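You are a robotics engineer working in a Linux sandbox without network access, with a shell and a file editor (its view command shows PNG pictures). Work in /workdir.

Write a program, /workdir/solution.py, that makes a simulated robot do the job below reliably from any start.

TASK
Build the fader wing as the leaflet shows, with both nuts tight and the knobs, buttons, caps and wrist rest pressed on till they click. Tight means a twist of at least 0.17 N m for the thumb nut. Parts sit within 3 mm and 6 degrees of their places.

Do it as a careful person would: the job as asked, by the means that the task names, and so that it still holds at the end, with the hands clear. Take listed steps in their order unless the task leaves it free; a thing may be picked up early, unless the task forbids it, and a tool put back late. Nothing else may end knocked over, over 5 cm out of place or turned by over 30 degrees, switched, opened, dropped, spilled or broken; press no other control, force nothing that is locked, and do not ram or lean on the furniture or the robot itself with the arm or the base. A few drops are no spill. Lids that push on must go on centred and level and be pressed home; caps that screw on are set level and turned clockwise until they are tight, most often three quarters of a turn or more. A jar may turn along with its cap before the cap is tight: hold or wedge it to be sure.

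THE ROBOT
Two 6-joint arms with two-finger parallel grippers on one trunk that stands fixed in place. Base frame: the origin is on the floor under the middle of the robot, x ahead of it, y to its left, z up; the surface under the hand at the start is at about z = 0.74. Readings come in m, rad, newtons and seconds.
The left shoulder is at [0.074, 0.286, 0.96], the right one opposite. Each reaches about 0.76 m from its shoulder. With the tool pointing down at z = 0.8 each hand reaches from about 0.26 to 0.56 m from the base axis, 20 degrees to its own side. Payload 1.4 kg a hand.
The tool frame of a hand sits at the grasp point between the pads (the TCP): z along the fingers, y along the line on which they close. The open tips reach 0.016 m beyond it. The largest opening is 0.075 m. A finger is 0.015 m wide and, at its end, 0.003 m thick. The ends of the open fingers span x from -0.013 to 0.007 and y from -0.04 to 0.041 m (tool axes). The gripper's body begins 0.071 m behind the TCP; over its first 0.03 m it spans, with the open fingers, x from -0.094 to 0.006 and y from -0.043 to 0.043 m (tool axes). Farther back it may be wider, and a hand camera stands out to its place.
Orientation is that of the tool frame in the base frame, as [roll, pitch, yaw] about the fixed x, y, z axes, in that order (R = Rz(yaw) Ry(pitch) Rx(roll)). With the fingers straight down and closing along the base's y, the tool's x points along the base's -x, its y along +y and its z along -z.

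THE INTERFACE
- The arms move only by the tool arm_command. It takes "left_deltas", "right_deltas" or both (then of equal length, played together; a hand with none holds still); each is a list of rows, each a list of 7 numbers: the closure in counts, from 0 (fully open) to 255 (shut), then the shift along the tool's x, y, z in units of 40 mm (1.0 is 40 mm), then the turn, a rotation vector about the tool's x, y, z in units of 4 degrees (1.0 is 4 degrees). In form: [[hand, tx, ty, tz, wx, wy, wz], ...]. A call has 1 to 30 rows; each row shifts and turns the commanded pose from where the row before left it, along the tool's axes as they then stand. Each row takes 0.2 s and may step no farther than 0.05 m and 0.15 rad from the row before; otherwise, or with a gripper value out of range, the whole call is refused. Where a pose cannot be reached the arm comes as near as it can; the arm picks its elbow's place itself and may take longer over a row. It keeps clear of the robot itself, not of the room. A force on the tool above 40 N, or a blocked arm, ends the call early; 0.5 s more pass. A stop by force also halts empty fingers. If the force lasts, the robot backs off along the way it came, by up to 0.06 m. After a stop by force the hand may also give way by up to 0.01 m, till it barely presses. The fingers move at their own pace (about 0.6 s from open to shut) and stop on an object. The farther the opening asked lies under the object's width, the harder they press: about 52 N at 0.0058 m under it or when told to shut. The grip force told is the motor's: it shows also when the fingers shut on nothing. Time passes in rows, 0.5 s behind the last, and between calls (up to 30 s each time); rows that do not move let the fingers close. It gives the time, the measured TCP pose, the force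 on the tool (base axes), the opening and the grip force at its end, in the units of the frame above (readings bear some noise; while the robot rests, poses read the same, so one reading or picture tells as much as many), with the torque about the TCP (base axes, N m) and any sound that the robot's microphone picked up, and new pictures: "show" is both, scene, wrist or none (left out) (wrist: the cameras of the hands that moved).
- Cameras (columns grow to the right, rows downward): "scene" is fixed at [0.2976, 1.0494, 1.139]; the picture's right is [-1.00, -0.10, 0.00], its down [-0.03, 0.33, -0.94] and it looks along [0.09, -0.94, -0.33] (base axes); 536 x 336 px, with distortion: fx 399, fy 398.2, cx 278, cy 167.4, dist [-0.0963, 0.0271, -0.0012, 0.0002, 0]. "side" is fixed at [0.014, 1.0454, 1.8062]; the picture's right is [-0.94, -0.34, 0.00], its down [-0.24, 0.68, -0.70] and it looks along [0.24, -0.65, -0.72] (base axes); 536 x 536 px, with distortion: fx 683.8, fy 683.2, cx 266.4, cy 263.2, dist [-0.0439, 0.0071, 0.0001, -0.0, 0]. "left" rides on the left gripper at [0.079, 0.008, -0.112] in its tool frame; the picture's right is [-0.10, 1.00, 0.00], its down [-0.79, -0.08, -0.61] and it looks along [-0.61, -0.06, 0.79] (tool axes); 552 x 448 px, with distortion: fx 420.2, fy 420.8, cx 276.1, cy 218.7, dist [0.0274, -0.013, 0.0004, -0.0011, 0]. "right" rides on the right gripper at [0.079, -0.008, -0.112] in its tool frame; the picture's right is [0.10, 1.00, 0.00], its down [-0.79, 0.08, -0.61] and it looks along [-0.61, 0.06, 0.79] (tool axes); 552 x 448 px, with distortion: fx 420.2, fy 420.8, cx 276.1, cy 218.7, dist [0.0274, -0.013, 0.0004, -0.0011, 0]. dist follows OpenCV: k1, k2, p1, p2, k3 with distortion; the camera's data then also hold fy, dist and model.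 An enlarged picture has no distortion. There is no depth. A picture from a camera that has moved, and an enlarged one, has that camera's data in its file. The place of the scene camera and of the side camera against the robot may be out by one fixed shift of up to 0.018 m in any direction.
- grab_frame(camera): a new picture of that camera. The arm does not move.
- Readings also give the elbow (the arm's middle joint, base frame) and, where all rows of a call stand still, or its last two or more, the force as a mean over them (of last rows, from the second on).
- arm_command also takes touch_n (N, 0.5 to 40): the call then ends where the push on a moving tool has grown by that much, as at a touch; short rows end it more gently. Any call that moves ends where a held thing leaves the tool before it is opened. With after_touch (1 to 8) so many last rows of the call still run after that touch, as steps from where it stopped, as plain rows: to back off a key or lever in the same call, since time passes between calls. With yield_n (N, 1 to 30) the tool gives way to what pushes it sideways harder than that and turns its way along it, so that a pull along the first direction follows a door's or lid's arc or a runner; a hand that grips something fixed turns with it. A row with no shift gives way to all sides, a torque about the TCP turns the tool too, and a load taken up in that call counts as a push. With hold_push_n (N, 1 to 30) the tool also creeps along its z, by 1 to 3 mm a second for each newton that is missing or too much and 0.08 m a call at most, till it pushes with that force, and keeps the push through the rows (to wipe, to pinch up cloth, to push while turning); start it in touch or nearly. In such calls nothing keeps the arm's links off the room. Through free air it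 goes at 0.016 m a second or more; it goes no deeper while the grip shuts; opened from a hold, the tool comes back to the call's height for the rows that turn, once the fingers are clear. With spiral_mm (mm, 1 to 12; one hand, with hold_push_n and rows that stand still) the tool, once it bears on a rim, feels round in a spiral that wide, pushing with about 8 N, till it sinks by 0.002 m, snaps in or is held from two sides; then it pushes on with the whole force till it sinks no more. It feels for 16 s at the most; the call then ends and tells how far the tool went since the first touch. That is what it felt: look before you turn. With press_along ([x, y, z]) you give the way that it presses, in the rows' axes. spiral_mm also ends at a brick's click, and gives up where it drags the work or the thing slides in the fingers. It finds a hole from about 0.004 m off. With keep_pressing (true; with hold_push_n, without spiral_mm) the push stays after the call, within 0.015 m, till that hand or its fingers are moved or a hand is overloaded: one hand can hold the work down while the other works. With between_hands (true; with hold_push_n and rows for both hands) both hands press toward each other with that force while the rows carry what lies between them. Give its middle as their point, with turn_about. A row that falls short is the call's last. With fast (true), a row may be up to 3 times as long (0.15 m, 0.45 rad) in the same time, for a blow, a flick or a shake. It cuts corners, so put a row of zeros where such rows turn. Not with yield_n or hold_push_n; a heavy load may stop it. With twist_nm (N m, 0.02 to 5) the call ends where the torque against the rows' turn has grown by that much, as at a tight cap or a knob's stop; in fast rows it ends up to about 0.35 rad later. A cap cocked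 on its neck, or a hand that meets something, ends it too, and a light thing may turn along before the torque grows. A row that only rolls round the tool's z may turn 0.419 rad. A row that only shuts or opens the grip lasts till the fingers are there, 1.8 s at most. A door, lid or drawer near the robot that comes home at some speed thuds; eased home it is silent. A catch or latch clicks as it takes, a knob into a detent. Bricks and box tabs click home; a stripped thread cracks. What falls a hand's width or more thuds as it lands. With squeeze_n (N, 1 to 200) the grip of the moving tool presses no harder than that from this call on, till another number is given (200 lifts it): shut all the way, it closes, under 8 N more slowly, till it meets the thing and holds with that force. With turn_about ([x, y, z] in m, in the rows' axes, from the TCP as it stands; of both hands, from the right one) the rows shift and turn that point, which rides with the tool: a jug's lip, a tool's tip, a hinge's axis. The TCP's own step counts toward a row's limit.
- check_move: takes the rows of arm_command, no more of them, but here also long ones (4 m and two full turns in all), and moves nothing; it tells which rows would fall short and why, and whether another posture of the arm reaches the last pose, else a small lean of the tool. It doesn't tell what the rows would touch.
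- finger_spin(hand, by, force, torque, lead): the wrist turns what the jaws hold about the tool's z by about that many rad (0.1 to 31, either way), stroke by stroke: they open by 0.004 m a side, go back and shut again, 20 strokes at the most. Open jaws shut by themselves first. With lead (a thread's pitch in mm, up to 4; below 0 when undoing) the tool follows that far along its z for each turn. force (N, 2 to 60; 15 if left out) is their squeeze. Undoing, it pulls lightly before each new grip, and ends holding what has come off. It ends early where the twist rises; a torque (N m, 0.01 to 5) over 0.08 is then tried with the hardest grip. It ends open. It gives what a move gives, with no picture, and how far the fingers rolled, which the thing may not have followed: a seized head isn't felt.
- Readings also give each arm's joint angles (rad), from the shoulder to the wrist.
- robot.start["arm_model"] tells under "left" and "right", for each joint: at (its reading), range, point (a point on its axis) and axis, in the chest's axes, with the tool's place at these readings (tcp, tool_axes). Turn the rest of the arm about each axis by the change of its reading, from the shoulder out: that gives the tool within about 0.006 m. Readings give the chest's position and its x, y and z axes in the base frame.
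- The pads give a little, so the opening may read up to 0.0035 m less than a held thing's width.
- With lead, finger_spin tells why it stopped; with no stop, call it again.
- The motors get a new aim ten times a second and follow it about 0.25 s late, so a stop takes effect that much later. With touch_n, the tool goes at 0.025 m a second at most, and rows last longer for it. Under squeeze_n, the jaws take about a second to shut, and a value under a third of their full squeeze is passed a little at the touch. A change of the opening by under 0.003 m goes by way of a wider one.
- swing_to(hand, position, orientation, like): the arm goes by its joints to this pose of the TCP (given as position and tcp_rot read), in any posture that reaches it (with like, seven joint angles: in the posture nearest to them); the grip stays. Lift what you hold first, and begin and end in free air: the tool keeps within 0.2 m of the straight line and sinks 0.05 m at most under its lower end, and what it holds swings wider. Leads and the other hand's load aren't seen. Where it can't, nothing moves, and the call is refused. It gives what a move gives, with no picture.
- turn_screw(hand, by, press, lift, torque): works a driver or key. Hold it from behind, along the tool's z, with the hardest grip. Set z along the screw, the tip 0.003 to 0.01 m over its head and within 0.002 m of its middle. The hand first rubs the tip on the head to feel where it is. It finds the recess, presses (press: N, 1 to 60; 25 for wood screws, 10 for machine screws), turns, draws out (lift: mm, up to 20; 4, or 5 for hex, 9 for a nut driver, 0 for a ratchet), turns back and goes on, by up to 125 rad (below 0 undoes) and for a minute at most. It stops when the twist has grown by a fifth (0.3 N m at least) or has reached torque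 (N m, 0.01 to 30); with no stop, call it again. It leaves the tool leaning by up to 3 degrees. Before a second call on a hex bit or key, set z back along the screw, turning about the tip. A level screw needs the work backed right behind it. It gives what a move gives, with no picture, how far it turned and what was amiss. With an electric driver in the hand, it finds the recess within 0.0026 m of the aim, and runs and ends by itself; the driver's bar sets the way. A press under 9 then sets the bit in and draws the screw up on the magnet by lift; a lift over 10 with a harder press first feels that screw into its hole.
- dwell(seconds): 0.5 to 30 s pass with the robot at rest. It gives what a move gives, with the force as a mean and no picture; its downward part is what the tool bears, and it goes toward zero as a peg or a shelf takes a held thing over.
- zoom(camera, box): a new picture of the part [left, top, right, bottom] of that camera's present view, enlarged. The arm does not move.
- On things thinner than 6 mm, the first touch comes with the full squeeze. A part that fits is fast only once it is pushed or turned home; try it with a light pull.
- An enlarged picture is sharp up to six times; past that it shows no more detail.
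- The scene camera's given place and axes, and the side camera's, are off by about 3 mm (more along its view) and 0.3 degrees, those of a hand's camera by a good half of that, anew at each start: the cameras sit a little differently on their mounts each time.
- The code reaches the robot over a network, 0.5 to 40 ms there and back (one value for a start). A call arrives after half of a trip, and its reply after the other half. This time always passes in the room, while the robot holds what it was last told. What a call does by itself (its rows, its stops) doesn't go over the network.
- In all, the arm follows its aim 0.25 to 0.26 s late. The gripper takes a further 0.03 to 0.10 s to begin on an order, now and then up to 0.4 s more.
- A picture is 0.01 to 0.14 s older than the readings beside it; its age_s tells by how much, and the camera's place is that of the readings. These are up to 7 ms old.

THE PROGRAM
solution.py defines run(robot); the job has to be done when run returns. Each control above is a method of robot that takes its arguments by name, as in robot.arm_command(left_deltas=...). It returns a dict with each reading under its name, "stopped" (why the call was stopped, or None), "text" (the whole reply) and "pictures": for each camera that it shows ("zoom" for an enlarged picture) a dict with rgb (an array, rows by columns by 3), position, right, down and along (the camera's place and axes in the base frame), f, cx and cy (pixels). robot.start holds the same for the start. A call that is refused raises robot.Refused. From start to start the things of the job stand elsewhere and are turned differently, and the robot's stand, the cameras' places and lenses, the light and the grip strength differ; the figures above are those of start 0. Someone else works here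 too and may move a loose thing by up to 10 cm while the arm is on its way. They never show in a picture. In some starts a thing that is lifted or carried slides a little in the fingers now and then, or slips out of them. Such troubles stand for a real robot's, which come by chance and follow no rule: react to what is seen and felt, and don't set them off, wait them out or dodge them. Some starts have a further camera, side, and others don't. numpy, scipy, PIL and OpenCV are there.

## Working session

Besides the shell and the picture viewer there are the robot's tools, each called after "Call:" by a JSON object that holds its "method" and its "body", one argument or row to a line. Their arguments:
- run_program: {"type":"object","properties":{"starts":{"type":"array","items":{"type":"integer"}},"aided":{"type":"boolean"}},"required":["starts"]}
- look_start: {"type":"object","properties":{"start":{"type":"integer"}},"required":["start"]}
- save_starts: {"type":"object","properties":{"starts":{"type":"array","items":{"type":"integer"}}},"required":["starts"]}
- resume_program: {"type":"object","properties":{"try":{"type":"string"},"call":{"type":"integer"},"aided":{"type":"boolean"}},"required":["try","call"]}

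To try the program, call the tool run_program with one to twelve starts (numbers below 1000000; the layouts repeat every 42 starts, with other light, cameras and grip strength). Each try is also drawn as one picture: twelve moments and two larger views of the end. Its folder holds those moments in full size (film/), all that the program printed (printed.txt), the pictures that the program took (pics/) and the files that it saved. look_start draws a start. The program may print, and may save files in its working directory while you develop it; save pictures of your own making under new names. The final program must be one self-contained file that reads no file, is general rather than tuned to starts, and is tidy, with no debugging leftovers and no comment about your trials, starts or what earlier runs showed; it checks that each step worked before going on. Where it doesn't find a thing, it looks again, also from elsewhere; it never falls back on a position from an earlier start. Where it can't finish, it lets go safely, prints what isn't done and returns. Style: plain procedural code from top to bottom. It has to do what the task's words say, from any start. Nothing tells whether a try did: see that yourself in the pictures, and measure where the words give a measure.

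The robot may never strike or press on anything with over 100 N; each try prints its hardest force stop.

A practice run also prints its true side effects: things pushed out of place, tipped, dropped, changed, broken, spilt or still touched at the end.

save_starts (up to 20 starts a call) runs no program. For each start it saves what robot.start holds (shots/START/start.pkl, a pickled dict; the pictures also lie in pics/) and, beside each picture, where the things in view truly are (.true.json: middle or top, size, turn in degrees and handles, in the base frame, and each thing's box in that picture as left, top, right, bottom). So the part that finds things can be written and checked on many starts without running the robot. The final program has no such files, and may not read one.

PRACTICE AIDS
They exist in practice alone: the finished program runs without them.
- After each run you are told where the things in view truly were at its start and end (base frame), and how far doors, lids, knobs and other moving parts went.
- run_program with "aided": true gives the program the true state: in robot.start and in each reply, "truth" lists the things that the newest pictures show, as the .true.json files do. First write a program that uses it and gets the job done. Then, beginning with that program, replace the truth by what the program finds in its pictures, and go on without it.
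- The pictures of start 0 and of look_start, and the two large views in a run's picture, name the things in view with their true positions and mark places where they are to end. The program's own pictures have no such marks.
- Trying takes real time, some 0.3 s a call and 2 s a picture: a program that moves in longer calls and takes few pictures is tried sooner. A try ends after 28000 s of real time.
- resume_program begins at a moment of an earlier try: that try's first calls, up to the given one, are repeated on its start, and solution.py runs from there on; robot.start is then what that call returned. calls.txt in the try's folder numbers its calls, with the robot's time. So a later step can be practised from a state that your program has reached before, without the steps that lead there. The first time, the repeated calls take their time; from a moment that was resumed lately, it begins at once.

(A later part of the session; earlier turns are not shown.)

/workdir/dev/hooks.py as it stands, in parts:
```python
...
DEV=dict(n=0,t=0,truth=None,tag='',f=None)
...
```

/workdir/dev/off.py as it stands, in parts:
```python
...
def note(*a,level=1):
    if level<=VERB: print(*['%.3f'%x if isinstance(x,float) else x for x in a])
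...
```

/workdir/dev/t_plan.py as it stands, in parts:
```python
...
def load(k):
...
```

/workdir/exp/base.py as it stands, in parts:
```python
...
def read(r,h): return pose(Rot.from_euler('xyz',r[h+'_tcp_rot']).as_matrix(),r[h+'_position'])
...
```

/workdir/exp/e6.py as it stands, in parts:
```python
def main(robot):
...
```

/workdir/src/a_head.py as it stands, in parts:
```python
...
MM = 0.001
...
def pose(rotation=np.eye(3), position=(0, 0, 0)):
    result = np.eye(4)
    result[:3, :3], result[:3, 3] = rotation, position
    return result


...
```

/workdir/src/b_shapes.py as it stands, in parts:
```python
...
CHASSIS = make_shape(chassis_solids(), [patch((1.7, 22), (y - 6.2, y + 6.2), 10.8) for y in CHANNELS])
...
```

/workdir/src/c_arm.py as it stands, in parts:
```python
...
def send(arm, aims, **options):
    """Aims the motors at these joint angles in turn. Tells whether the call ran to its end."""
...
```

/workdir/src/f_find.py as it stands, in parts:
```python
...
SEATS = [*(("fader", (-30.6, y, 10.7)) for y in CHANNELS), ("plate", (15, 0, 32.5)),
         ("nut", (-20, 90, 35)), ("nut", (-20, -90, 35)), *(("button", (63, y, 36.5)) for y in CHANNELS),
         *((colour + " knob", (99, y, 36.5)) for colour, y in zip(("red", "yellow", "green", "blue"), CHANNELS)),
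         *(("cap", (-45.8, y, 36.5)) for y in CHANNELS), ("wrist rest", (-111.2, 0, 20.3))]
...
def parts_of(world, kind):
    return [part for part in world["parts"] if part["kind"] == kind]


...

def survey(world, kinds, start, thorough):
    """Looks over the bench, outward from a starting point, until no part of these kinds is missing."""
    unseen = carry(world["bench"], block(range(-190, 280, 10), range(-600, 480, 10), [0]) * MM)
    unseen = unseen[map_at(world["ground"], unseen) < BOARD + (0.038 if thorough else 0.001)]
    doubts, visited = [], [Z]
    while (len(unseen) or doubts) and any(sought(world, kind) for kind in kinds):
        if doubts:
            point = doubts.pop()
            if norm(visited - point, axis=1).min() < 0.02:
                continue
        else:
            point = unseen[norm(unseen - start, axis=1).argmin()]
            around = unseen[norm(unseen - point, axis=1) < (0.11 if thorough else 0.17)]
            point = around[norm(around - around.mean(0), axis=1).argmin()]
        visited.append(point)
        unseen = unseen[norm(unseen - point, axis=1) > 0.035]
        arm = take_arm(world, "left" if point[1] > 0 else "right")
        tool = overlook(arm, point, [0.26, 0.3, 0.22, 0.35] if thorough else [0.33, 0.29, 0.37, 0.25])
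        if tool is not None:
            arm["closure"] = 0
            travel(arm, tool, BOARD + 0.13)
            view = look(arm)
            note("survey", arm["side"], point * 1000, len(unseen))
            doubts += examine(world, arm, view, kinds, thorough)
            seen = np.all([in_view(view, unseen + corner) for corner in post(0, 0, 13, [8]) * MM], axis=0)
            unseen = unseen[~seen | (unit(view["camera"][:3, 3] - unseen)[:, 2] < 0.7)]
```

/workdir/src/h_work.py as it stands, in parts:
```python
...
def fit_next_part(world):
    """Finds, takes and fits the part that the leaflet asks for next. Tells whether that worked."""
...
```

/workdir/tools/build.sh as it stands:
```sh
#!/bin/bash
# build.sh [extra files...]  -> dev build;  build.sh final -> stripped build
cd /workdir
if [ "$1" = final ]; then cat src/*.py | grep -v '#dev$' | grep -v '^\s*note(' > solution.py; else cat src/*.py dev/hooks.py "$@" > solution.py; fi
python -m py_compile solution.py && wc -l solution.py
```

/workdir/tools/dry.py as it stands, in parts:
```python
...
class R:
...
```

```bash
cd /workdir && cat src/h_work.py dev/main.py dev/hooks.py
```

```text
# ---------------------------------------------------------------- taking and moving a part

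CARRYING = BOARD + 0.105


def sight_board(world, view):
    """Corrects the place of the board's edge, where a view shows it."""
    beside = {**view, "covered": view["covered"] | explained(world, view, False)}
    seen, score = track(beside, BOARD_EDGE, world["bench"], 0.005, (0.004, 0.004, 1e-4, 1e-4, 1e-4, 1e-4))
    note("  board", float(score), (seen[:3, 3] - world["bench"][:3, 3]) * 1000, level=2)
    if score > 0.6:
        world["bench"] = shifted(world["bench"], (seen[:3, 3] - world["bench"][:3, 3]) * [1, 1, 0])
        map_ground(world)


def follow(world, view, part, reach):
    """Fits a listed part again, near where it was. Gives its pose and a score."""
    shape, span = KINDS[part["kind"]]["shape"], KINDS[part["kind"]]["span"]
    guesses = [turned(part["pose"], Z * step * 0.008 / span, middle_of(shape, part["pose"])) for step in range(-3, 4)]
    return max((refit(world, view, part["kind"], guess, 0.0015 + span / 80) for guess in slide(view, shape, guesses, reach)[:2]),
               key=lambda fit: fit[1])


def locate(world, arm, part):
    """Looks at a part from just above it and corrects the map around it and the hand's height. Tells if it is there."""
    kind = part["kind"]
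    shape, span = KINDS[kind]["shape"], KINDS[kind]["span"]
    view = look(arm, middle_of(shape, part["pose"]), span + 0.025)
    sight_board(world, view)
    frame, score = follow(world, view, part, 0.013)
    if span < 0.1 or kind == "wrist rest" or (kind == "fader" and score < 0.7):
        yaws = heading(frame[:3, 1]) + np.radians([90, -90]) if kind == "wrist rest" else None
        other = recognise(world, view, kind, carry(frame if score > 0.5 else part["pose"], landmark(kind)), yaws)
        frame, score = other if other[1] > score + 0.05 else (frame, score)
    sag = -Z * clearance(world["ground"], surface_points(shape, frame))
    note("locate", kind, float(score), np.r_[difference(part["pose"], frame)] * 1000, "sag", sag[2] * 1000, "tilt", int(np.degrees(np.arccos(np.clip(frame[2, 2], -1, 1)))))
    keep("fit", name=kind, pose=frame, view=view["n"], score=score)  #dev
    if score < 0.5:
        return False
    arm["base"], view["camera"], part["pose"] = (shifted(each, sag) for each in (arm["base"], view["camera"], frame))
    sight_board(world, view)
    for other in world["parts"]:
        shape = KINDS[other["kind"]]["shape"]
        if other is not part and in_view(view, carry(other["pose"], shape["corners"])).mean() > 0.6:
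            frame, score = follow(world, view, other, 0.006)
            if score > 0.7:
                other["pose"] = stand(world, view, shape, frame)
    return True


def approach(world, move):
    """Brings the open hand over the part and plans the move anew from what it sees there. Gives that move, or None."""
    arm, part = take_arm(world, move["arm"]["side"]), move["part"]
    for _ in range(4):
        planned = move["tool"]
        obstacles = obstacle_map(world)
        height = max(0.035, 0.008 - clearance(np.where(obstacles > CARRYING, TABLE, obstacles), hand_at(planned, 0.06)))
        arm["closure"] = 50
        if not (robot_allows(arm, planned) and travel(arm, shifted(planned, height * way_up(planned)), CARRYING, obstacles)):
            arm["shunned"] += [planned] * 4
            return None
        DEV["tag"] = "pre " + part["kind"]  #dev
        if not locate(world, arm, part):
            strike_off(world, part)
            return None
        move = plan_move(world, arm, part, move["make_goals"], move["skews"], planned)
        if move["cost"] == np.inf:
            return None
        if norm(difference(planned, move["tool"])[1]) < 0.4:
            return move
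    return None


def grip(world, move):
    """Grips the part and lifts it. Gives the hold, with the part's pose in the tool's frame, or None."""
    arm, part, tool = move["arm"], move["part"], move["tool"]
    shape, start = KINDS[part["kind"]]["shape"], tool_pose(arm)
    set_opening(arm, move["opening"])
    path = [shifted(tool, way_up(tool) * height) for height in (0.03, 0.022, 0.016, 0.01, 0.005, 0.001)]
    if move["narrow"]:
        glide(arm, *path[:3])
        line_up(arm, pose(), path[2], (0.7 * MM, 2.5 * MM, 0.03))
    glide(arm, *path[3 * move["narrow"]:])
    miss = line_up(arm, pose(), tool, (1.2 * MM, 1.2 * MM, 0.04))
    if miss < 0.004:
        set_opening(arm, 0)
    note("grip", miss * 1000, "opening", move["opening"] * 1000, "width", arm["width"] * 1000, move["grasp"]["width"] * 1000)
    if miss >= 0.004 or arm["width"] < min(move["grasp"]["width"], 0.013) - 0.003:
        set_opening(arm, move["opening"])
        glide(arm, path[0], start)
        arm["shunned"].append(tool)
        part["score"] -= 0.2
        return None
    held = inv(tool_pose(arm)) @ part["pose"]
    squaring = swing_between((held @ move["grasp"]["tool"])[:3, 1], Y)
    choices = [turned(held, squaring * share, PAD) for share in np.linspace(1, 0, 11 if norm(squaring) > 0.2 else 1)]
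    held = min(choices, key=lambda choice: abs(np.ptp(carry(choice, shape["corners"])[:, 1]) - arm["width"] - MM))
    hold = {"kind": part["kind"], "width": arm["width"], "pose": shifted(held, -Y * carry(held @ move["grasp"]["tool"], PAD))}
    strike_off(world, part)
    set_load(arm, KINDS[part["kind"]].get("weight", 0))
    glide(arm, shifted(tool, Z * 0.025), step=0.005)
    return hold


def still_held(arm, hold):
    return arm["width"] > min(hold["width"], 0.013) - 0.004


def sight_held(arm, hold):
    """Corrects how the part sits in the fingers, where it may have slid or swung. Gives the view."""
    shape, span = KINDS[hold["kind"]]["shape"], KINDS[hold["kind"]]["span"]
    view = look(arm, (tool_pose(arm) @ hold["pose"])[:3, 3], span)
    believed, slack = view["tool"] @ hold["pose"], (0.002, 0.002, 0.0006, 0.03, 0.03, 0.03)
    frame, score = track(view, shape, believed, 0.002, slack, 800)
    if score < 0.75:
        swings = np.sinh(np.linspace(-2.5, 2.5, 31)) / 4
        guesses = [turned(believed, view["tool"][:3, 1] * angle, carry(view["tool"], PAD)) for angle in swings]
        fits = [track(view, shape, guess, 0.002, np.multiply(slack, 3), 800) for guess in slide(view, shape, guesses, 0.012)[:4]]
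        frame, score = max((frame, score + 0.08), *fits, key=lambda fit: fit[1])
    note("  held", float(score), np.r_[difference(hold["pose"], inv(view["tool"]) @ frame)] * 1000, "width", arm["width"] * 1000)
    keep("fit", name=hold["kind"], pose=frame, view=view["n"], score=score)  #dev
    if score > 0.5:
        hold["pose"] = inv(view["tool"]) @ frame
    return view


def let_go(arm, gap):
    """Opens the fingers by a gap on each side and draws them off the part."""
    set_load(arm, 0)
    set_opening(arm, arm["width"] + 2 * gap + MM)
    tool = tool_pose(arm)
    glide(arm, shifted(tool, way_up(tool) * 0.02), shifted(tool, way_up(tool) * 0.02 + Z * 0.02))


def set_aside(world, move, hold):
    """Sets the held part down at a free place on the board, from which it is easier to take."""
    arm, shape, obstacles = move["arm"], KINDS[hold["kind"]]["shape"], obstacle_map(world)
    DEV["tag"] = "held " + hold["kind"]  #dev
    sight_held(arm, hold)
    goals = board_goals(world, arm, {"kind": hold["kind"], "pose": tool_pose(arm) @ hold["pose"]}, obstacles)
    cost, gap, goal = best_goal(arm, obstacles, {"tool": inv(hold["pose"]), "width": arm["width"]}, goals)
    if cost == np.inf:
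        gap, goal = move["gap"], move["goal"]
    note("aside", float(cost), goal[:3, 3] * 1000, "tilt", int(np.degrees(np.arccos(np.clip(goal[2, 2], -1, 1)))))
    travel(arm, shifted(goal @ inv(hold["pose"]), Z * 0.02), CARRYING, obstacles)
    if still_held(arm, hold):
        sight_held(arm, hold)
        tool = goal @ inv(hold["pose"])
        tool = shifted(tool, Z * max(0, MM - clearance(obstacles, hand_at(tool, arm["width"] + 2 * gap))))
        glide(arm, tool, step=0.004)
        line_up(arm, pose(), tool, (5 * MM, 0.8 * MM, 0.2))
        axis = np.abs(goal[2, :3]).argmax()
        goal = turned(goal, swing_between(goal[:3, axis] * np.sign(goal[2, axis]), Z), goal[:3, 3])
        goal = shifted(goal, -Z * clearance(world["ground"], surface_points(shape, goal)))
        world["parts"].append({"kind": hold["kind"], "pose": goal, "score": 1.5})
    let_go(arm, gap)


# ---------------------------------------------------------------- fitting a part

def assembly_shape(world):
    """The chassis with all that is fitted to it."""
    pieces = [(CHASSIS, pose()), *((KINDS[kind]["shape"], seat) for kind, seat in world["fitted"])]
    return make_shape(*([carry(seat, item * MM) / MM for shape, seat in pieces for item in shape[key]]
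                        for key in ("solids", "marks")))


def sight_chassis(world, arm, kind, frame):
    """Corrects the chassis's place and the hand's height from a view around a part. Gives that view, or None."""
    for span, reach in ((max(KINDS[kind]["span"], 0.11), 0), (1, 0.03), (1, 0.12)):
        view = look(arm, frame[:3, 3], span)
        mask = cv2.dilate(np.uint8(silhouette(view, KINDS[kind]["shape"]["solids"], frame)), np.ones((7, 7))) > 0
        beside, guesses = {**view, "covered": view["covered"] | mask}, [world["chassis"]]
        if reach:
            guesses = [world["chassis"] @ pose(turn(Z * yaw), shift) for yaw in np.arange(-3, 3.1, 0.5) * reach
                       for shift in block(*[(-reach / 2, 0, reach / 2)] * 2, [0])]
            guesses = [track(beside, world["assembly"], guess, 0.01, (0.02, 0.02, 0.02, 0.2, 0.2, 0.1), 1500)[0]
                       for guess in slide(beside, world["assembly"], guesses, reach / 2)[:4]]
        seen, score = max((track(beside, world["assembly"], guess, 0.004, (0.004, 0.004, 0.002, 0.003, 0.003, 0.01), 2500)
                           for guess in guesses), key=lambda fit: fit[1])
        note("  chassis", float(score), np.r_[difference(world["chassis"], seen)] * 1000)
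        keep("fit", name="assembly", fitted=list(world["fitted"]), pose=seen, view=view["n"], score=score)  #dev
        if score > 0.55 and seen[2, 2] > 0.999 and abs(seen[2, 3] - BOARD) < 0.008:
            world["chassis"] = pose(turn(Z * heading(seen[:3, 0])), [*seen[:2, 3], BOARD])
            correction = world["chassis"] @ inv(seen)
            arm["base"], view["camera"] = correction @ arm["base"], correction @ view["camera"]
            return view
    return None


def sight_stem(world, view, hold, seat):
    """The seat of a small part, corrected by where a view shows the stem that it goes onto."""
    stem, frame = STEMS.get(hold["kind"].split()[-1]), world["chassis"] @ pose(position=seat[:3, 3])
    if stem is None:
        return seat
    view["covered"] |= silhouette(view, KINDS[hold["kind"]]["shape"]["solids"], shifted(view["tool"] @ hold["pose"], -Z * MM))
    seen, score = track(view, stem, frame, 0.0012, (0.0005, 0.0005, 1e-5, 1e-4, 1e-4, 1e-4))
    note("  stem", float(score), (seen[:3, 3] - frame[:3, 3]) * 1000)
    keep("fit", name="stem " + hold["kind"].split()[-1], pose=seen, view=view["n"], score=score)  #dev
    return pose(seat[:3, :3], carry(inv(world["chassis"]), seen[:3, 3])) if score > 0.6 else seat


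def insert(world, move, hold):
    """Lines the held part up over its seat and lowers it. Tells whether it went in."""
    arm, kind = move["arm"], hold["kind"]
    planned = inv(world["chassis"]) @ move["goal"]
    mouth = (KINDS[kind]["mouth"] - KINDS[kind].get("short", 0)) * MM
    tolerance = np.array([0.35 * MM, 1.3 * MM, 0.005 if KINDS[kind]["span"] > 0.1 else 0.02 * KINDS[kind]["turns"] / 2])

    def tool_over(seat, height):
        return shifted(world["chassis"] @ seat @ inv(hold["pose"]), Z * height)

    travel(arm, tool_over(planned, max(mouth + 0.014, 0.032)), CARRYING + 0.015 * (kind == "plate"), obstacle_map(world))
    for aside in np.array([0 * X, 0 * X, X, -X, 2 * X, -2 * X]) * 0.9 * MM:
        DEV["tag"] = "hover " + kind  #dev
        if not still_held(arm, hold) or not (kind == "plate" or sight_chassis(world, arm, kind, tool_pose(arm) @ hold["pose"])):
            return False
        seat = shifted(sight_stem(world, sight_held(arm, hold), hold, planned), tool_pose(arm)[:3, :3] @ aside * [1, 1, 0])
        glide(arm, tool_over(seat, max(mouth + 0.012, 0.028)), tool_over(seat, mouth + 0.003), step=0.006)
        line_up(arm, hold["pose"], shifted(world["chassis"] @ seat, Z * mouth), tolerance * [3, 1, 2], 0.0027)
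        DEV["tag"] = "near " + kind  #dev
        if kind != "plate":
            sight_chassis(world, arm, kind, tool_pose(arm) @ hold["pose"])
        miss = line_up(arm, hold["pose"], shifted(world["chassis"] @ seat, Z * mouth), tolerance, 0.0025)
        arm["heard"] = ""
        dip(arm, (tool_pose(arm) - tool_over(seat, mouth))[2, 3] + 0.003)
        note("  dipped", miss * 1000, np.r_[difference(tool_over(seat, 0), tool_pose(arm))] * 1000)
        glide(arm, tool_over(seat, 0), step=0.003)
        set_load(arm, 0)
        press(arm, tool_over(seat, 0), 3)
        left = (tool_pose(arm) - tool_over(seat, 0))[2, 3]
        note("  lowered", np.r_[difference(tool_over(seat, 0), tool_pose(arm))] * 1000, "mouth", mouth * 1000, arm["heard"])
        if left < mouth - 0.004 or "snap" in arm["heard"]:
            for force in (8, 14, 21, 28) if kind.split()[-1] in ("button", "knob", "cap") else ():
                if "snap" not in arm["heard"]:
                    press(arm, tool_over(seat, 0), force)
                    note("  pressed", force, np.r_[difference(tool_over(seat, 0), tool_pose(arm))] * 1000, arm["heard"])
            return True
        DEV["tag"] = "stuck " + kind; look(arm, (tool_pose(arm) @ hold["pose"])[:3, 3], KINDS[kind]["span"])  #dev
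        set_load(arm, KINDS[kind].get("weight", 0))
        glide(arm, tool_over(planned, max(mouth + 0.014, 0.032)))
    return False


def tighten(arm):
    """Spins a nut down its stud until it takes the torque. Tells whether it did."""
    for _ in range(4):
        send(arm, [at_ease(arm)])
        reply = arm["robot"].finger_spin(hand=arm["side"], by=31, force=20, torque=0.25, lead=1)
        take_reply(arm, reply)
        reset_aim(arm)
        note("spin", reply["text"][:500].replace("\n", " | "), tool_pose(arm)[:3, 2:].T * 1000)
        if reply["stopped"]:
            break
    return True


def inspect(world, arm, kind, seat):
    """Looks at a part that was let go at its seat. Gives its pose from the seat, or None if it isn't there."""
    shape = KINDS[kind]["shape"]
    DEV["tag"] = "put " + kind  #dev
    set_opening(arm, 0.07)
    if KINDS[kind]["span"] > 0.2:
        travel(arm, shifted(tool_pose(arm), Z * 0.09), CARRYING)
    view = sight_chassis(world, arm, kind, world["chassis"] @ seat)
    if view is None:
        return None
    frame, score = max((track(view, shape, shifted(world["chassis"] @ seat, Z * height * MM), 0.002,
                              (0.0004, 0.0004, 0.004, 0.02, 0.02, 0.03), 800)
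                        for height in np.arange(0, KINDS[kind]["mouth"] + 2, 3)), key=lambda fit: fit[1])
    note("  inspect", float(score), np.r_[difference(world["chassis"] @ seat, frame)] * 1000)
    keep("fit", name=kind, pose=frame, view=view["n"], score=score, camera=view["camera"])  #dev
    return inv(world["chassis"] @ seat) @ frame if score > 0.45 else None


def press_from_above(world, arm, kind, seat, axes, height):
    """Presses on a part's top with shut fingers until it clicks."""
    top = KINDS[kind]["shape"]["corners"][:, 2].max()
    set_opening(arm, 0.004)
    for along in (0, 0.05, -0.05) if kind == "wrist rest" else (0,):
        if "snap" in arm["heard"]:
            break
        tool = pose(axes, carry(world["chassis"] @ seat, np.array([0, along, top + 0.005])) - axes @ PAD)
        glide(arm, shifted(tool, Z * 0.025), shifted(tool, Z * (height + 0.004)))
        line_up(arm, pose(), shifted(tool, Z * height), (1.5 * MM, 3 * MM, 0.1), 0.003)
        for force in (5, 12, 20, 28):
            if "snap" not in arm["heard"]:
                press(arm, tool, force)
                note("  pressed top", force, np.r_[difference(tool, tool_pose(arm))] * 1000, arm["heard"])
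        glide(arm, shifted(tool, Z * 0.03))


def fit_held_part(world, move, hold):
    """Fits the held part and checks that it sits right. Tells whether it does."""
    arm, kind = move["arm"], hold["kind"]
    seat = shifted(inv(world["chassis"]) @ move["goal"], -Z * KINDS[kind].get("short", 0) * MM)
    if not insert(world, move, hold):
        if still_held(arm, hold):
            set_aside(world, {**move, "goal": move["part"]["pose"]}, hold)
        set_load(arm, 0)
        return False
    done = tighten(arm) if kind == "nut" else kind in ("fader", "plate")
    axes = tool_pose(arm)[:3, :3]
    let_go(arm, move["gap"])
    off = inspect(world, arm, kind, seat)
    if off is not None and off[2, 2] > 0.98 and kind not in ("fader", "plate", "nut") and "snap" not in arm["heard"]:
        press_from_above(world, arm, kind, seat, axes, max(off[2, 3], 0))
        off = inspect(world, arm, kind, seat)
    if "snap" in arm["heard"] and kind not in ("fader", "plate", "nut"):
        done, off = True, pose()
    if done and off is not None and np.abs(carry(off, KINDS[kind]["shape"]["corners"]) - KINDS[kind]["shape"]["corners"]).max() < 0.0027:
        world["fitted"].append((kind, seat @ pose(turn(Z * heading(off[:3, 0])), off[:3, 3] * [1, 1, 0])))
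        world["assembly"] = assembly_shape(world)
        map_ground(world)
        return True
    if off is not None:
        world["parts"].append({"kind": kind, "pose": world["chassis"] @ seat @ off, "score": 2})
    return False


def fit_next_part(world):
    """Finds, takes and fits the part that the leaflet asks for next. Tells whether that worked."""
    kind = SEATS[len(world["fitted"])][0]
    last_seen, searches = world["chassis"][:3, 3], 0
    for _ in range(DEV.get("tries", 14)):
        if len(parts_of(world, kind)) < still_needed(world, kind) and (searches < 2 or not parts_of(world, kind)):
            DEV["tag"] = "again"  #dev
            survey(world, [kind], last_seen, searches % 2 == 1)
            searches += 1
            continue
        move = choose_move(world, kind)
        if move["cost"] == np.inf:
            note("no move")
            world["parts"] = [part for part in world["parts"] if part["kind"] != kind]
            continue
        note("MOVE", move["part"]["kind"], move["arm"]["side"], move["make_goals"].__name__, float(move["cost"]), move["part"]["pose"][:3, 3] * 1000, "z", move["tool"][:3, 2])
        last_seen = move["part"]["pose"][:3, 3]
        if kind == "plate" and move["make_goals"] is seat_goals:
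            arm, DEV["tag"] = take_arm(world, "left"), "before plate"
            travel(arm, shifted(move["goal"] @ move["grasp"]["tool"], Z * 0.03), CARRYING)
            sight_chassis(world, arm, "nut", move["goal"])
        move = approach(world, move)
        hold = move and grip(world, move)
        if hold and move["make_goals"] is board_goals:
            set_aside(world, move, hold)
        elif hold and fit_held_part(world, move, hold):
            return True
    return False


def set_up(robot):
    """Finds the chassis, learns both arms' errors from it and lists the parts. Gives all that is known, or None."""
    world = {"left": new_arm(robot, "left"), "right": new_arm(robot, "right"), "parts": [], "fitted": [], "assembly": CHASSIS}
    chassis = find_chassis(take_arm(world, "left"))
    if chassis is None:
        return None
    world["chassis"] = world["bench"] = chassis = calibrate(world["left"], chassis, 0.05)
    calibrate(take_arm(world, "right"), chassis, 1e-4)
    map_ground(world)
    DEV["tag"] = "survey"  #dev
    for kinds, thorough in itertools.product((["plate"], KINDS), (False, True)):
        if not thorough or any(len(parts_of(world, kind)) < still_needed(world, kind) for kind in kinds):
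            survey(world, kinds, carry(chassis, 0.3 * Y), thorough)
    return world
def snapshot(world):
    keep('state',world={k:({a:b for a,b in v.items() if a not in('robot','reply','lens')} if k in('left','right') else v) for k,v in world.items() if k not in('ground','assembly')})
def run(robot):
    robot=Recorder(robot); DEV['tag']='cal'; DEV['tries']=6; cv2.setNumThreads(1)
    world=set_up(robot)
    note('PARTS',len(world['parts']),[k for k in KINDS if sought(world,k)],'cpu',_tm.process_time())
    for kind,place in SEATS:
        snapshot(world); note('==== SEAT',len(world['fitted']),kind,'t',world['left']['reply']['time_s'],'cpu',_tm.process_time())
        try: ok=fit_next_part(world)
        except Exception:
            import traceback; note('CRASH',traceback.format_exc()); ok=False
        if not ok:
            note('FAILED',kind); print('failed',kind)
            if kind=='plate': return
            world['fitted'].append((kind,pose(position=np.array(place)*MM)))
    for s in('left','right'): park(world[s])
import pickle as _pk, time as _tm, os as _os
np.set_printoptions(precision=1,suppress=True,linewidth=220)
DEV=dict(n=0,t=0,truth=None,tag='',f=None)
def note(*a,level=1):
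    s=' '.join('%.3f'%x if isinstance(x,float) else str(x) for x in a)
    with open('log.txt','a') as f: print(('' if level==1 else '    .. ')+'[%d]'%DEV['n'],s,file=f)
def keep(kind,**d):
    with open('log.pkl','ab') as f: _pk.dump(dict(kind=kind,n=DEV['n'],tag=DEV['tag'],**d),f)
def keep_view(arm,view):
    view['n']=DEV['n']; view['width']=arm['width']; view['side']=arm['side']
    keep('view',view={k:v for k,v in view.items() if k not in('rgb','covered')},truth=DEV['truth'])
class Recorder:
    def __init__(s,r): s.r=r; s.start=r.start; s.Refused=r.Refused; DEV['truth']=r.start.get('truth')
    def __getattr__(s,name):
        def call(**k):
            r=getattr(s.r,name)(**k); DEV['n']+=1
            if r.get('truth') is not None: DEV['truth']=r['truth']
            if name not in('zoom','grab_frame'):
                keep('call',name=name,args={a:b for a,b in k.items() if 'deltas' not in a},r={a:b for a,b in r.items() if a not in('pictures','truth')})
                odd={a:b for a,b in r.items() if not a.startswith(('left_','right_','chest','time_s','text','pictures','truth','left joints','right joints','stops so','stopped in')) and b}
                if odd: note('!!',name,str(odd)[:330])
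            return r
        return call
def things(name): return [t for t in DEV['truth'] if name in t['name']]
```

```bash
cd /workdir && cat tools/dry.py; cat dev/t_plan.py; cat dev/off.py
```

```text
import sys,pickle,json,glob,runpy,os,numpy as np
from scipy.spatial.transform import Rotation as Rot
class R:
    class Refused(Exception): pass
    def __init__(s,n):
        s.start=pickle.load(open(f'/workdir/shots/{n}/start.pkl','rb'))
        s.start['truth']=json.load(open(f'/workdir/shots/{n}/pics/000_side.true.json'))['things']
        s.r=dict(s.start); s.calls=0; s.rows=0; s.pics=0
    def arm_command(s,**k):
        s.calls+=1
        for h in('left','right'):
            rows=k.get(h+'_deltas')
            if rows is None: continue
            assert 1<=len(rows)<=30
            p=np.array(s.r[h+'_position']);Q=Rot.from_euler('xyz',s.r[h+'_tcp_rot'])
            for w in rows:
                s.rows+=1
                assert np.linalg.norm(w[1:4])*.04<=.05 and np.radians(np.linalg.norm(w[4:])*4)<=.15
                p=p+Q.apply(np.array(w[1:4])*.04);Q=Q*Rot.from_rotvec(np.array(w[4:])*4,degrees=True)
            s.r=dict(s.r);s.r[h+'_position']=list(p);s.r[h+'_tcp_rot']=list(Q.as_euler('xyz'))
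        return s.r
    def swing_to(s,hand,position,orientation,**k):
        s.r=dict(s.r);s.r[hand+'_position']=position;s.r[hand+'_tcp_rot']=orientation;return s.r
    def dwell(s,**k): return s.r
    def finger_spin(s,**k): return s.r
    def check_move(s,**k): return {'text':''}
    def grab_frame(s,camera): s.pics+=1; return {'pictures':{camera:s.start['pictures'][camera]},'truth':s.start['truth']}
    def zoom(s,camera,box): s.pics+=1; return {'pictures':{'zoom':s.start['pictures'][camera]},'truth':s.start['truth']}
os.makedirs('/tmp/dry',exist_ok=True);os.chdir('/tmp/dry')
for n in sys.argv[1:]:
    if os.path.exists('log.txt'): os.remove('log.txt')
    r=R(n); runpy.run_path('/workdir/solution.py')['run'](r); print('start',n,'calls',r.calls,'rows',r.rows,'pics',r.pics)
exec(open('/workdir/dev/off.py').read())
N={'motor fader':'fader','fader cap':'cap','mute button':'button','wrist rest':'wrist rest','face plate':'plate'}
class Rb: pass
def load(k):
    rb=Rb(); rb.start=pickle.load(open('shots/%d/start.pkl'%k,'rb')); T={}
    for f in glob.glob('shots/%d/pics/*.true.json'%k):
        J=json.load(open(f))
        for t in (J if isinstance(J,list) else J['things']): T[tuple(t['centre'])]=t
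    c=[t for t in T.values() if 'chassis' in t['name']][0]['centre']; C=pose(position=[c[0],c[1],.749])
    world=dict(chassis=C,bench=C,parts=[],fitted=[],left=new_arm(rb,'left'),right=new_arm(rb,'right')); map_ground(world)
    for t in T.values():
        kind='nut' if 'nut' in t['name'] else N.get(t['name'],t['name'])
        if kind not in KINDS: continue
        sh=KINDS[kind]['shape']; R=turn(Z*(t['yaw']+90)*DEGREE); p=(np.array(t['centre'])-C[:3,3])*[1,1,0]
        if t['tilt']>2:
            out=unit(p-np.clip(p,[-.13,-.37,0],[.13,.37,0])+1e-6*X)
            ax=[R@X,-R@X,R@Y,-R@Y]
            if kind=='wrist rest' or kind=='fader' and t['tilt']<20: ax=ax[:2]
            elif kind=='fader' or kind=='cap' and t['tilt']>30: ax=ax[2:]
            d=max(ax,key=lambda a:a@out); R=turn(np.cross(Z,d)*t['tilt']*DEGREE)@R
        P=pose(R,np.array(t['centre'])-R@middle_of(sh)); P[2,3]+=t['foot_top_z'][0]-carry(P,sh['corners'])[:,2].min()
        world['parts'].append(dict(kind=kind,pose=P,score=1))
    return world
for k in map(int,sys.argv[1:]):
    world=load(k); out=[]; t0=time.time()
    for kind,place in SEATS:
        s=''
        for n in range(5):
            if not parts_of(world,kind): break
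            m=choose_move(world,kind)
            if m['cost']==np.inf:
                p=parts_of(world,kind)[0]; s+='STUCK%s/%d'%((p['pose'][:2,3]*1000).astype(int),np.degrees(np.arccos(p['pose'][2,2]))); strike_off(world,p); break
            p=m['part']; tilt=np.degrees(np.arccos(min(p['pose'][2,2],1)))
            if m['make_goals'] is seat_goals: s+='%.1f'%m['cost']+('/%d'%tilt if tilt>2 else ''); strike_off(world,p); break
            ob=obstacle_map(world,p); g=best_goal(m['arm'],ob,m['grasp'],board_goals(world,m['arm'],p,ob))[2]
            s+='%s%s%.1f%s>'%('' if p['kind']==kind else '!',m['arm']['side'][0].upper(),m['cost'],'/%d' %tilt if tilt>2 else '')
            if g[2,2]>.75: g=pose(turn(swing_between(g[:3,2],Z))@g[:3,:3],[*g[:2,3],BOARD])
            p['pose']=g
        if s: out.append(kind[0]+':'+s)
        world['fitted'].append((kind,pose(position=np.array(place)*MM)))
    print(k,'%.0fs'%(time.time()-t0),' '.join(out),flush=True)
# offline helpers: exec(open('/workdir/dev/off.py').read())
import os
os.environ['OMP_NUM_THREADS']=os.environ['OPENBLAS_NUM_THREADS']='1'
import glob,pickle,sys,time,json
for _f in sorted(glob.glob('/workdir/src/*.py'))+['/workdir/dev/hooks.py']: exec(compile(open(_f).read(),_f,'exec'))
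def note(*a,level=1):
    if level<=VERB: print(*['%.3f'%x if isinstance(x,float) else x for x in a])
def keep(*a,**k): pass
VERB=0
def rundir(r): return r if '/' in str(r) else sorted(glob.glob('/workdir/runs/%s*'%r))[0]
def records(r):
    out=[]
    with open(rundir(r)+'/log.pkl','rb') as f:
        while True:
            try: out.append(pickle.load(f))
            except (EOFError,pickle.UnpicklingError): break
    F=sorted(glob.glob(rundir(r)+'/pics/*_zoom.png'),key=lambda f:int(os.path.basename(f).split('_')[0])); V=[e for e in out if e['kind']=='view']
    for e,f in zip(V,F[-len(V):] if len(F)>len(V)+1 else F): e['file']=f
    return out
def load_view(r,e):
    v=dict(e['view']); v['rgb']=cv2.imread(e['file'])[:,:,::-1].copy(); v['tag']=e['tag']; v['file']=e['file']; v['truth']=e['truth']
    v['covered']=silhouette(v,finger_solids(v['width']/MM-.5),v['tool']); return v
def views(r,tag=''): return [load_view(r,e) for e in records(r) if e['kind']=='view' and tag in e['tag']]
def draw(v,items=(),sc=1,text='',gamma=.75):
    im=cv2.resize((255*(v['rgb'][:,:,::-1]/255.)**gamma).astype(np.uint8),None,fx=sc,fy=sc,interpolation=cv2.INTER_CUBIC if sc>=1 else cv2.INTER_AREA)
    for shape,T in items:
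        P,W=outline(v,shape,T,1500)
        if not len(P): continue
        P=carry(T,P); a,g,w=find_edges(v,P,W@T[:3,:3].T,2)
        for u,dd,ww in zip(project(v,P),g,w): cv2.circle(im,tuple(((u+.5)*sc*16-8).astype(int)),8,(0,255,255) if ww>0 and abs(dd)<1.2 else (255,0,255),-1,cv2.LINE_AA,4)
    cv2.putText(im,'%s %s'%(v.get('n',''),text),(3,13),cv2.FONT_HERSHEY_SIMPLEX,.45,(0,255,255),1)
    return im
def mont(ims,cols,out='a'):
    h=max(i.shape[0] for i in ims);w=max(i.shape[1] for i in ims)
    M=np.zeros((-(-len(ims)//cols)*h,cols*w,3),np.uint8)
    for k,i in enumerate(ims): M[k//cols*h:k//cols*h+i.shape[0],k%cols*w:k%cols*w+i.shape[1]]=i if i.ndim==3 else i[...,None]
    cv2.imwrite('/workdir/view/%s.png'%out,M)
def fitparams(fn,P,V,fixed=(),reaches=(8,6,4,3,2.5,2.5),slack=(.02,.02,.02,.1,.1,.1),hold=.5):
    names=[k for k in P if k not in fixed]
    for reach in reaches:
        So,Ma=fn(P); m=make_shape(So,Ma); V0=np.vstack(list(So)+list(Ma)); D=[]
        for k in names:
            So,Ma=fn({**P,k:P[k]+.01}); D.append((np.vstack(list(So)+list(Ma))-V0)/.01*MM)
        D=np.stack(D,2); A=np.eye(len(names))*hold*reach**2; b=np.zeros(len(names)); sc=[]
        for v in V:
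            d=norm(v['T'][:3,3]-v['camera'][:3,3])/v['f']
            v['T'],s=track(v,m,v['T'],(reach+2)*d,slack,1000); sc.append(s); T=v['T']
            Q,W=outline(v,m,T,2000); e,f=v['dev_edge']; Q=carry(T,Q)
            a,g,w=find_edges(v,Q,W@T[:3,:3].T,reach); G=pixel_rates(v,Q,a); W=np.sqrt(w/(1+(g/(reach*.4))**2)**2)
            Dp=D[m['index'][e,0]]*f[:,None,None]+D[m['index'][e,1]]*(1-f[:,None,None])
            J=np.c_[G,np.cross(Q-Q.mean(0),G)]*W[:,None]; K=np.einsum('ij,ijk->ik',G@T[:3,:3],Dp)*W[:,None]
            K-=J@np.linalg.lstsq(J,K,rcond=1e-4)[0]; A+=K.T@K; b+=K.T@(g*W)
        for k,dx in zip(names,np.linalg.solve(A,b)): P[k]+=dx
    print({k:round(float(v),2) for k,v in P.items()}); print([round(float(s),2) for s in sc])
    return make_shape(*fn(P))
def oldviews(r,tag=''):
    L=pickle.load(open(rundir(r)+'/log.pkl','rb')); out=[]
    for e in L['log']:
        if e['kind']=='pic' and tag in e['tag'] and e['cam'] in('left','right') and 'dist' not in e['p']:
            p=e['p'];h=e['cam'];C=camera_pose(p);T=C@inv(inv(read_pose(L['start'],h))@camera_pose(L['start']['pictures'][h]))
            v=dict(rgb=p['rgb'],f=p['f'],centre=np.array([p['cx'],p['cy']]),camera=C,tool=T,tag=e['tag'],n=e['n'],truth=L['start']['truth'])
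            v['covered']=silhouette(v,finger_solids(e['r'][h+'_gripper_width']/MM-.5),T); out.append(v)
    return out
def worldof(r): return [e for e in records(r) if e['kind']=='world'][0]
R15=['015_start%d'%k for k in(0,2,4,5,6,11,16,18)]
```

```bash
cd /workdir && cat > dev/t_mock.py <<'EOF'
import sys; K=int(sys.argv[1]); sys.argv=sys.argv[:1]
exec(open('/workdir/dev/t_plan.py').read())
src=open('/workdir/tools/dry.py').read().split('os.makedirs')[0]; exec(src)
class M(R):
    def arm_command(s,**k):
        r=R.arm_command(s,**k); r['stopped']=None; r['text']=''
        for h in('left','right'):
            if h+'_deltas' in k: r[h+'_gripper_width']=max(.075*(1-k[h+'_deltas'][-1][0]/255),.014)
        return r
    def finger_spin(s,**k): return {**s.r,'stopped':'x','text':'spin'}
world=load(K); rb=M(K); world['assembly']=CHASSIS
for s in('left','right'): world[s]['robot']=rb
FRICTION=FRICTION*0+1e-5
_set_load=set_load
def set_load(arm,n): _set_load(arm,0); arm['friction']=FRICTION; arm['droop']*=0
_track,_slide,_refit=track,slide,refit
def track(view,shape,guess,*a,**k): _track(view,shape,guess,*a,**k); return guess,.9
def slide(view,shape,guesses,reach): _slide(view,shape,guesses[:3],reach); return [guesses[len(guesses)//2]]
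def refit(world,view,kind,guess,reach): _refit(world,view,kind,guess,reach); return guess,.9
_nudge=nudge
def nudge(arm,change): send(arm,[arm['aim']+change])
VERB=1; DEV['tries']=6
for kind,place in SEATS:
    print('====',kind)
    if not parts_of(world,kind) or not fit_next_part(world):
        print('FAILED'); world['fitted'].append((kind,pose(position=np.array(place)*MM)))
print(rb.calls,rb.rows,rb.pics)
EOF
sed -i 's/^def survey(/def survey(/' src/f_find.py
cat >> dev/t_mock.py <<'EOF'
EOF
sed -i 's/^VERB=1; DEV/def survey(*a): pass\nVERB=1; DEV/' dev/t_mock.py
timeout 500 python dev/t_mock.py 4 2>&1 | cut -c1-150 | tail -40
```

```text
  chassis 0.900 [0. 0. 0. 0. 0. 0.]
  inspect 0.900 [0. 0. 0. 0. 0. 0.]
MOVE wrist rest left board_goals 1.787 [328.8 180.  769.3] z [ 0.3  0.  -1. ]
locate wrist rest 0.900 [0. 0. 0. 0. 0. 0.] sag 0.100 tilt 0
grip 1.306 opening 48.200 width 14.000 26.000
  held 0.900 [ 0. -0. -0. -0. -0.  0.] width 14.000
aside 0.104 [400.  440.  749.1] tilt 0
  held 0.900 [ 0.  0.  0. -0. -0. -0.] width 14.000
MOVE wrist rest left seat_goals 0.300 [400.  440.  749.1] z [-0. -0. -1.]
locate wrist rest 0.900 [0. 0. 0. 0. 0. 0.] sag -0.000 tilt 0
grip 1.192 opening 44.000 width 14.000 26.000
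  chassis 0.900 [0. 0. 0. 0. 0. 0.]
  held 0.900 [-0. -0.  0.  0.  0. -0.] width 14.000
  chassis 0.900 [0. 0. 0. 0. 0. 0.]
  dipped 0.325 [-1.3  0.7  3.1  6.8 12.4 -0. ]
  lowered [-3.2 -0.3 -4.5 -4.7 14.4  0.3] mouth 6.100 
  chassis 0.900 [0. 0. 0. 0. 0. 0.]
  inspect 0.900 [0. 0. 0. 0. 0. 0.]
  pressed top 5 [-5.  -0.5 -7.4 -7.7 22.5  0.5] 
  pressed top 12 [-11.8  -1.4 -17.4 -19.2  52.7  -0. ] 
  pressed top 20 [-19.7  -2.2 -28.2 -32.5  87.1  -1.7] 
  pressed top 28 [-27.7  -3.  -38.3 -46.  121.5  -4.9] 
  pressed top 5 [-4.7  0.2 -8.4 -3.7 22.   0.4] 
  pressed top 12 [-11.    0.3 -19.7  -9.9  51.4  -0.2] 
  pressed top 20 [-18.3   0.5 -32.  -17.5  84.6  -2.1] 
  pressed top 28 [-25.7   0.8 -43.8 -25.4 117.6  -5.5] 
  pressed top 5 [ -5.5  -1.3  -6.8 -11.8  23.1   0.6] 
  pressed top 12 [-12.9  -3.2 -15.9 -28.7  54.5   0.2] 
  pressed top 20 [-21.6  -5.3 -25.7 -48.1  90.4  -1.2] 
  pressed top 28 [-30.4  -7.3 -34.8 -67.5 126.5  -3.9] 
  chassis 0.900 [0. 0. 0. 0. 0. 0.]
  inspect 0.900 [0. 0. 0. 0. 0. 0.]
MOVE wrist rest left board_goals 1.787 [328.8 180.  769.3] z [ 0.3  0.  -1. ]
locate wrist rest 0.900 [0. 0. 0. 0. 0. 0.] sag 0.100 tilt 0
grip 1.306 opening 48.200 width 14.000 26.000
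  held 0.900 [ 0.  0. -0. -0. -0. -0.] width 14.000
aside 0.104 [400.  440.  749.1] tilt 0
  held 0.900 [-0.  0. -0.  0.  0.  0.] width 14.000
FAILED
1537 12129 345
```

```bash
cd /workdir && python - <<'EOF'
s=open('dev/main.py').read()
s=s.replace("DEV['tries']=6;","DEV['tries']=5; t0=_tm.time();")
s=s.replace("        try: ok=fit_next_part","        if _os.path.exists('/workdir/STOP') or _tm.time()-t0>LIMIT*60: note('STOPPED'); break\n        try: ok=fit_next_part")
s=s.replace("'cpu',_tm.process_time())\n        if","'cpu',_tm.process_time(),'wall',_tm.time()-t0,'MB',__import__('resource').getrusage(0).ru_maxrss//1000)\n        if")
s="LIMIT=50\n"+s
open('dev/main.py','w').write(s)
EOF
rm -f STOP; tools/build.sh dev/main.py; df -h /workdir | tail -1; du -sh runs
```

```text
1649 solution.py
/dev/vda        252G  2.6G   79G   4% /
1.1G	runs
```

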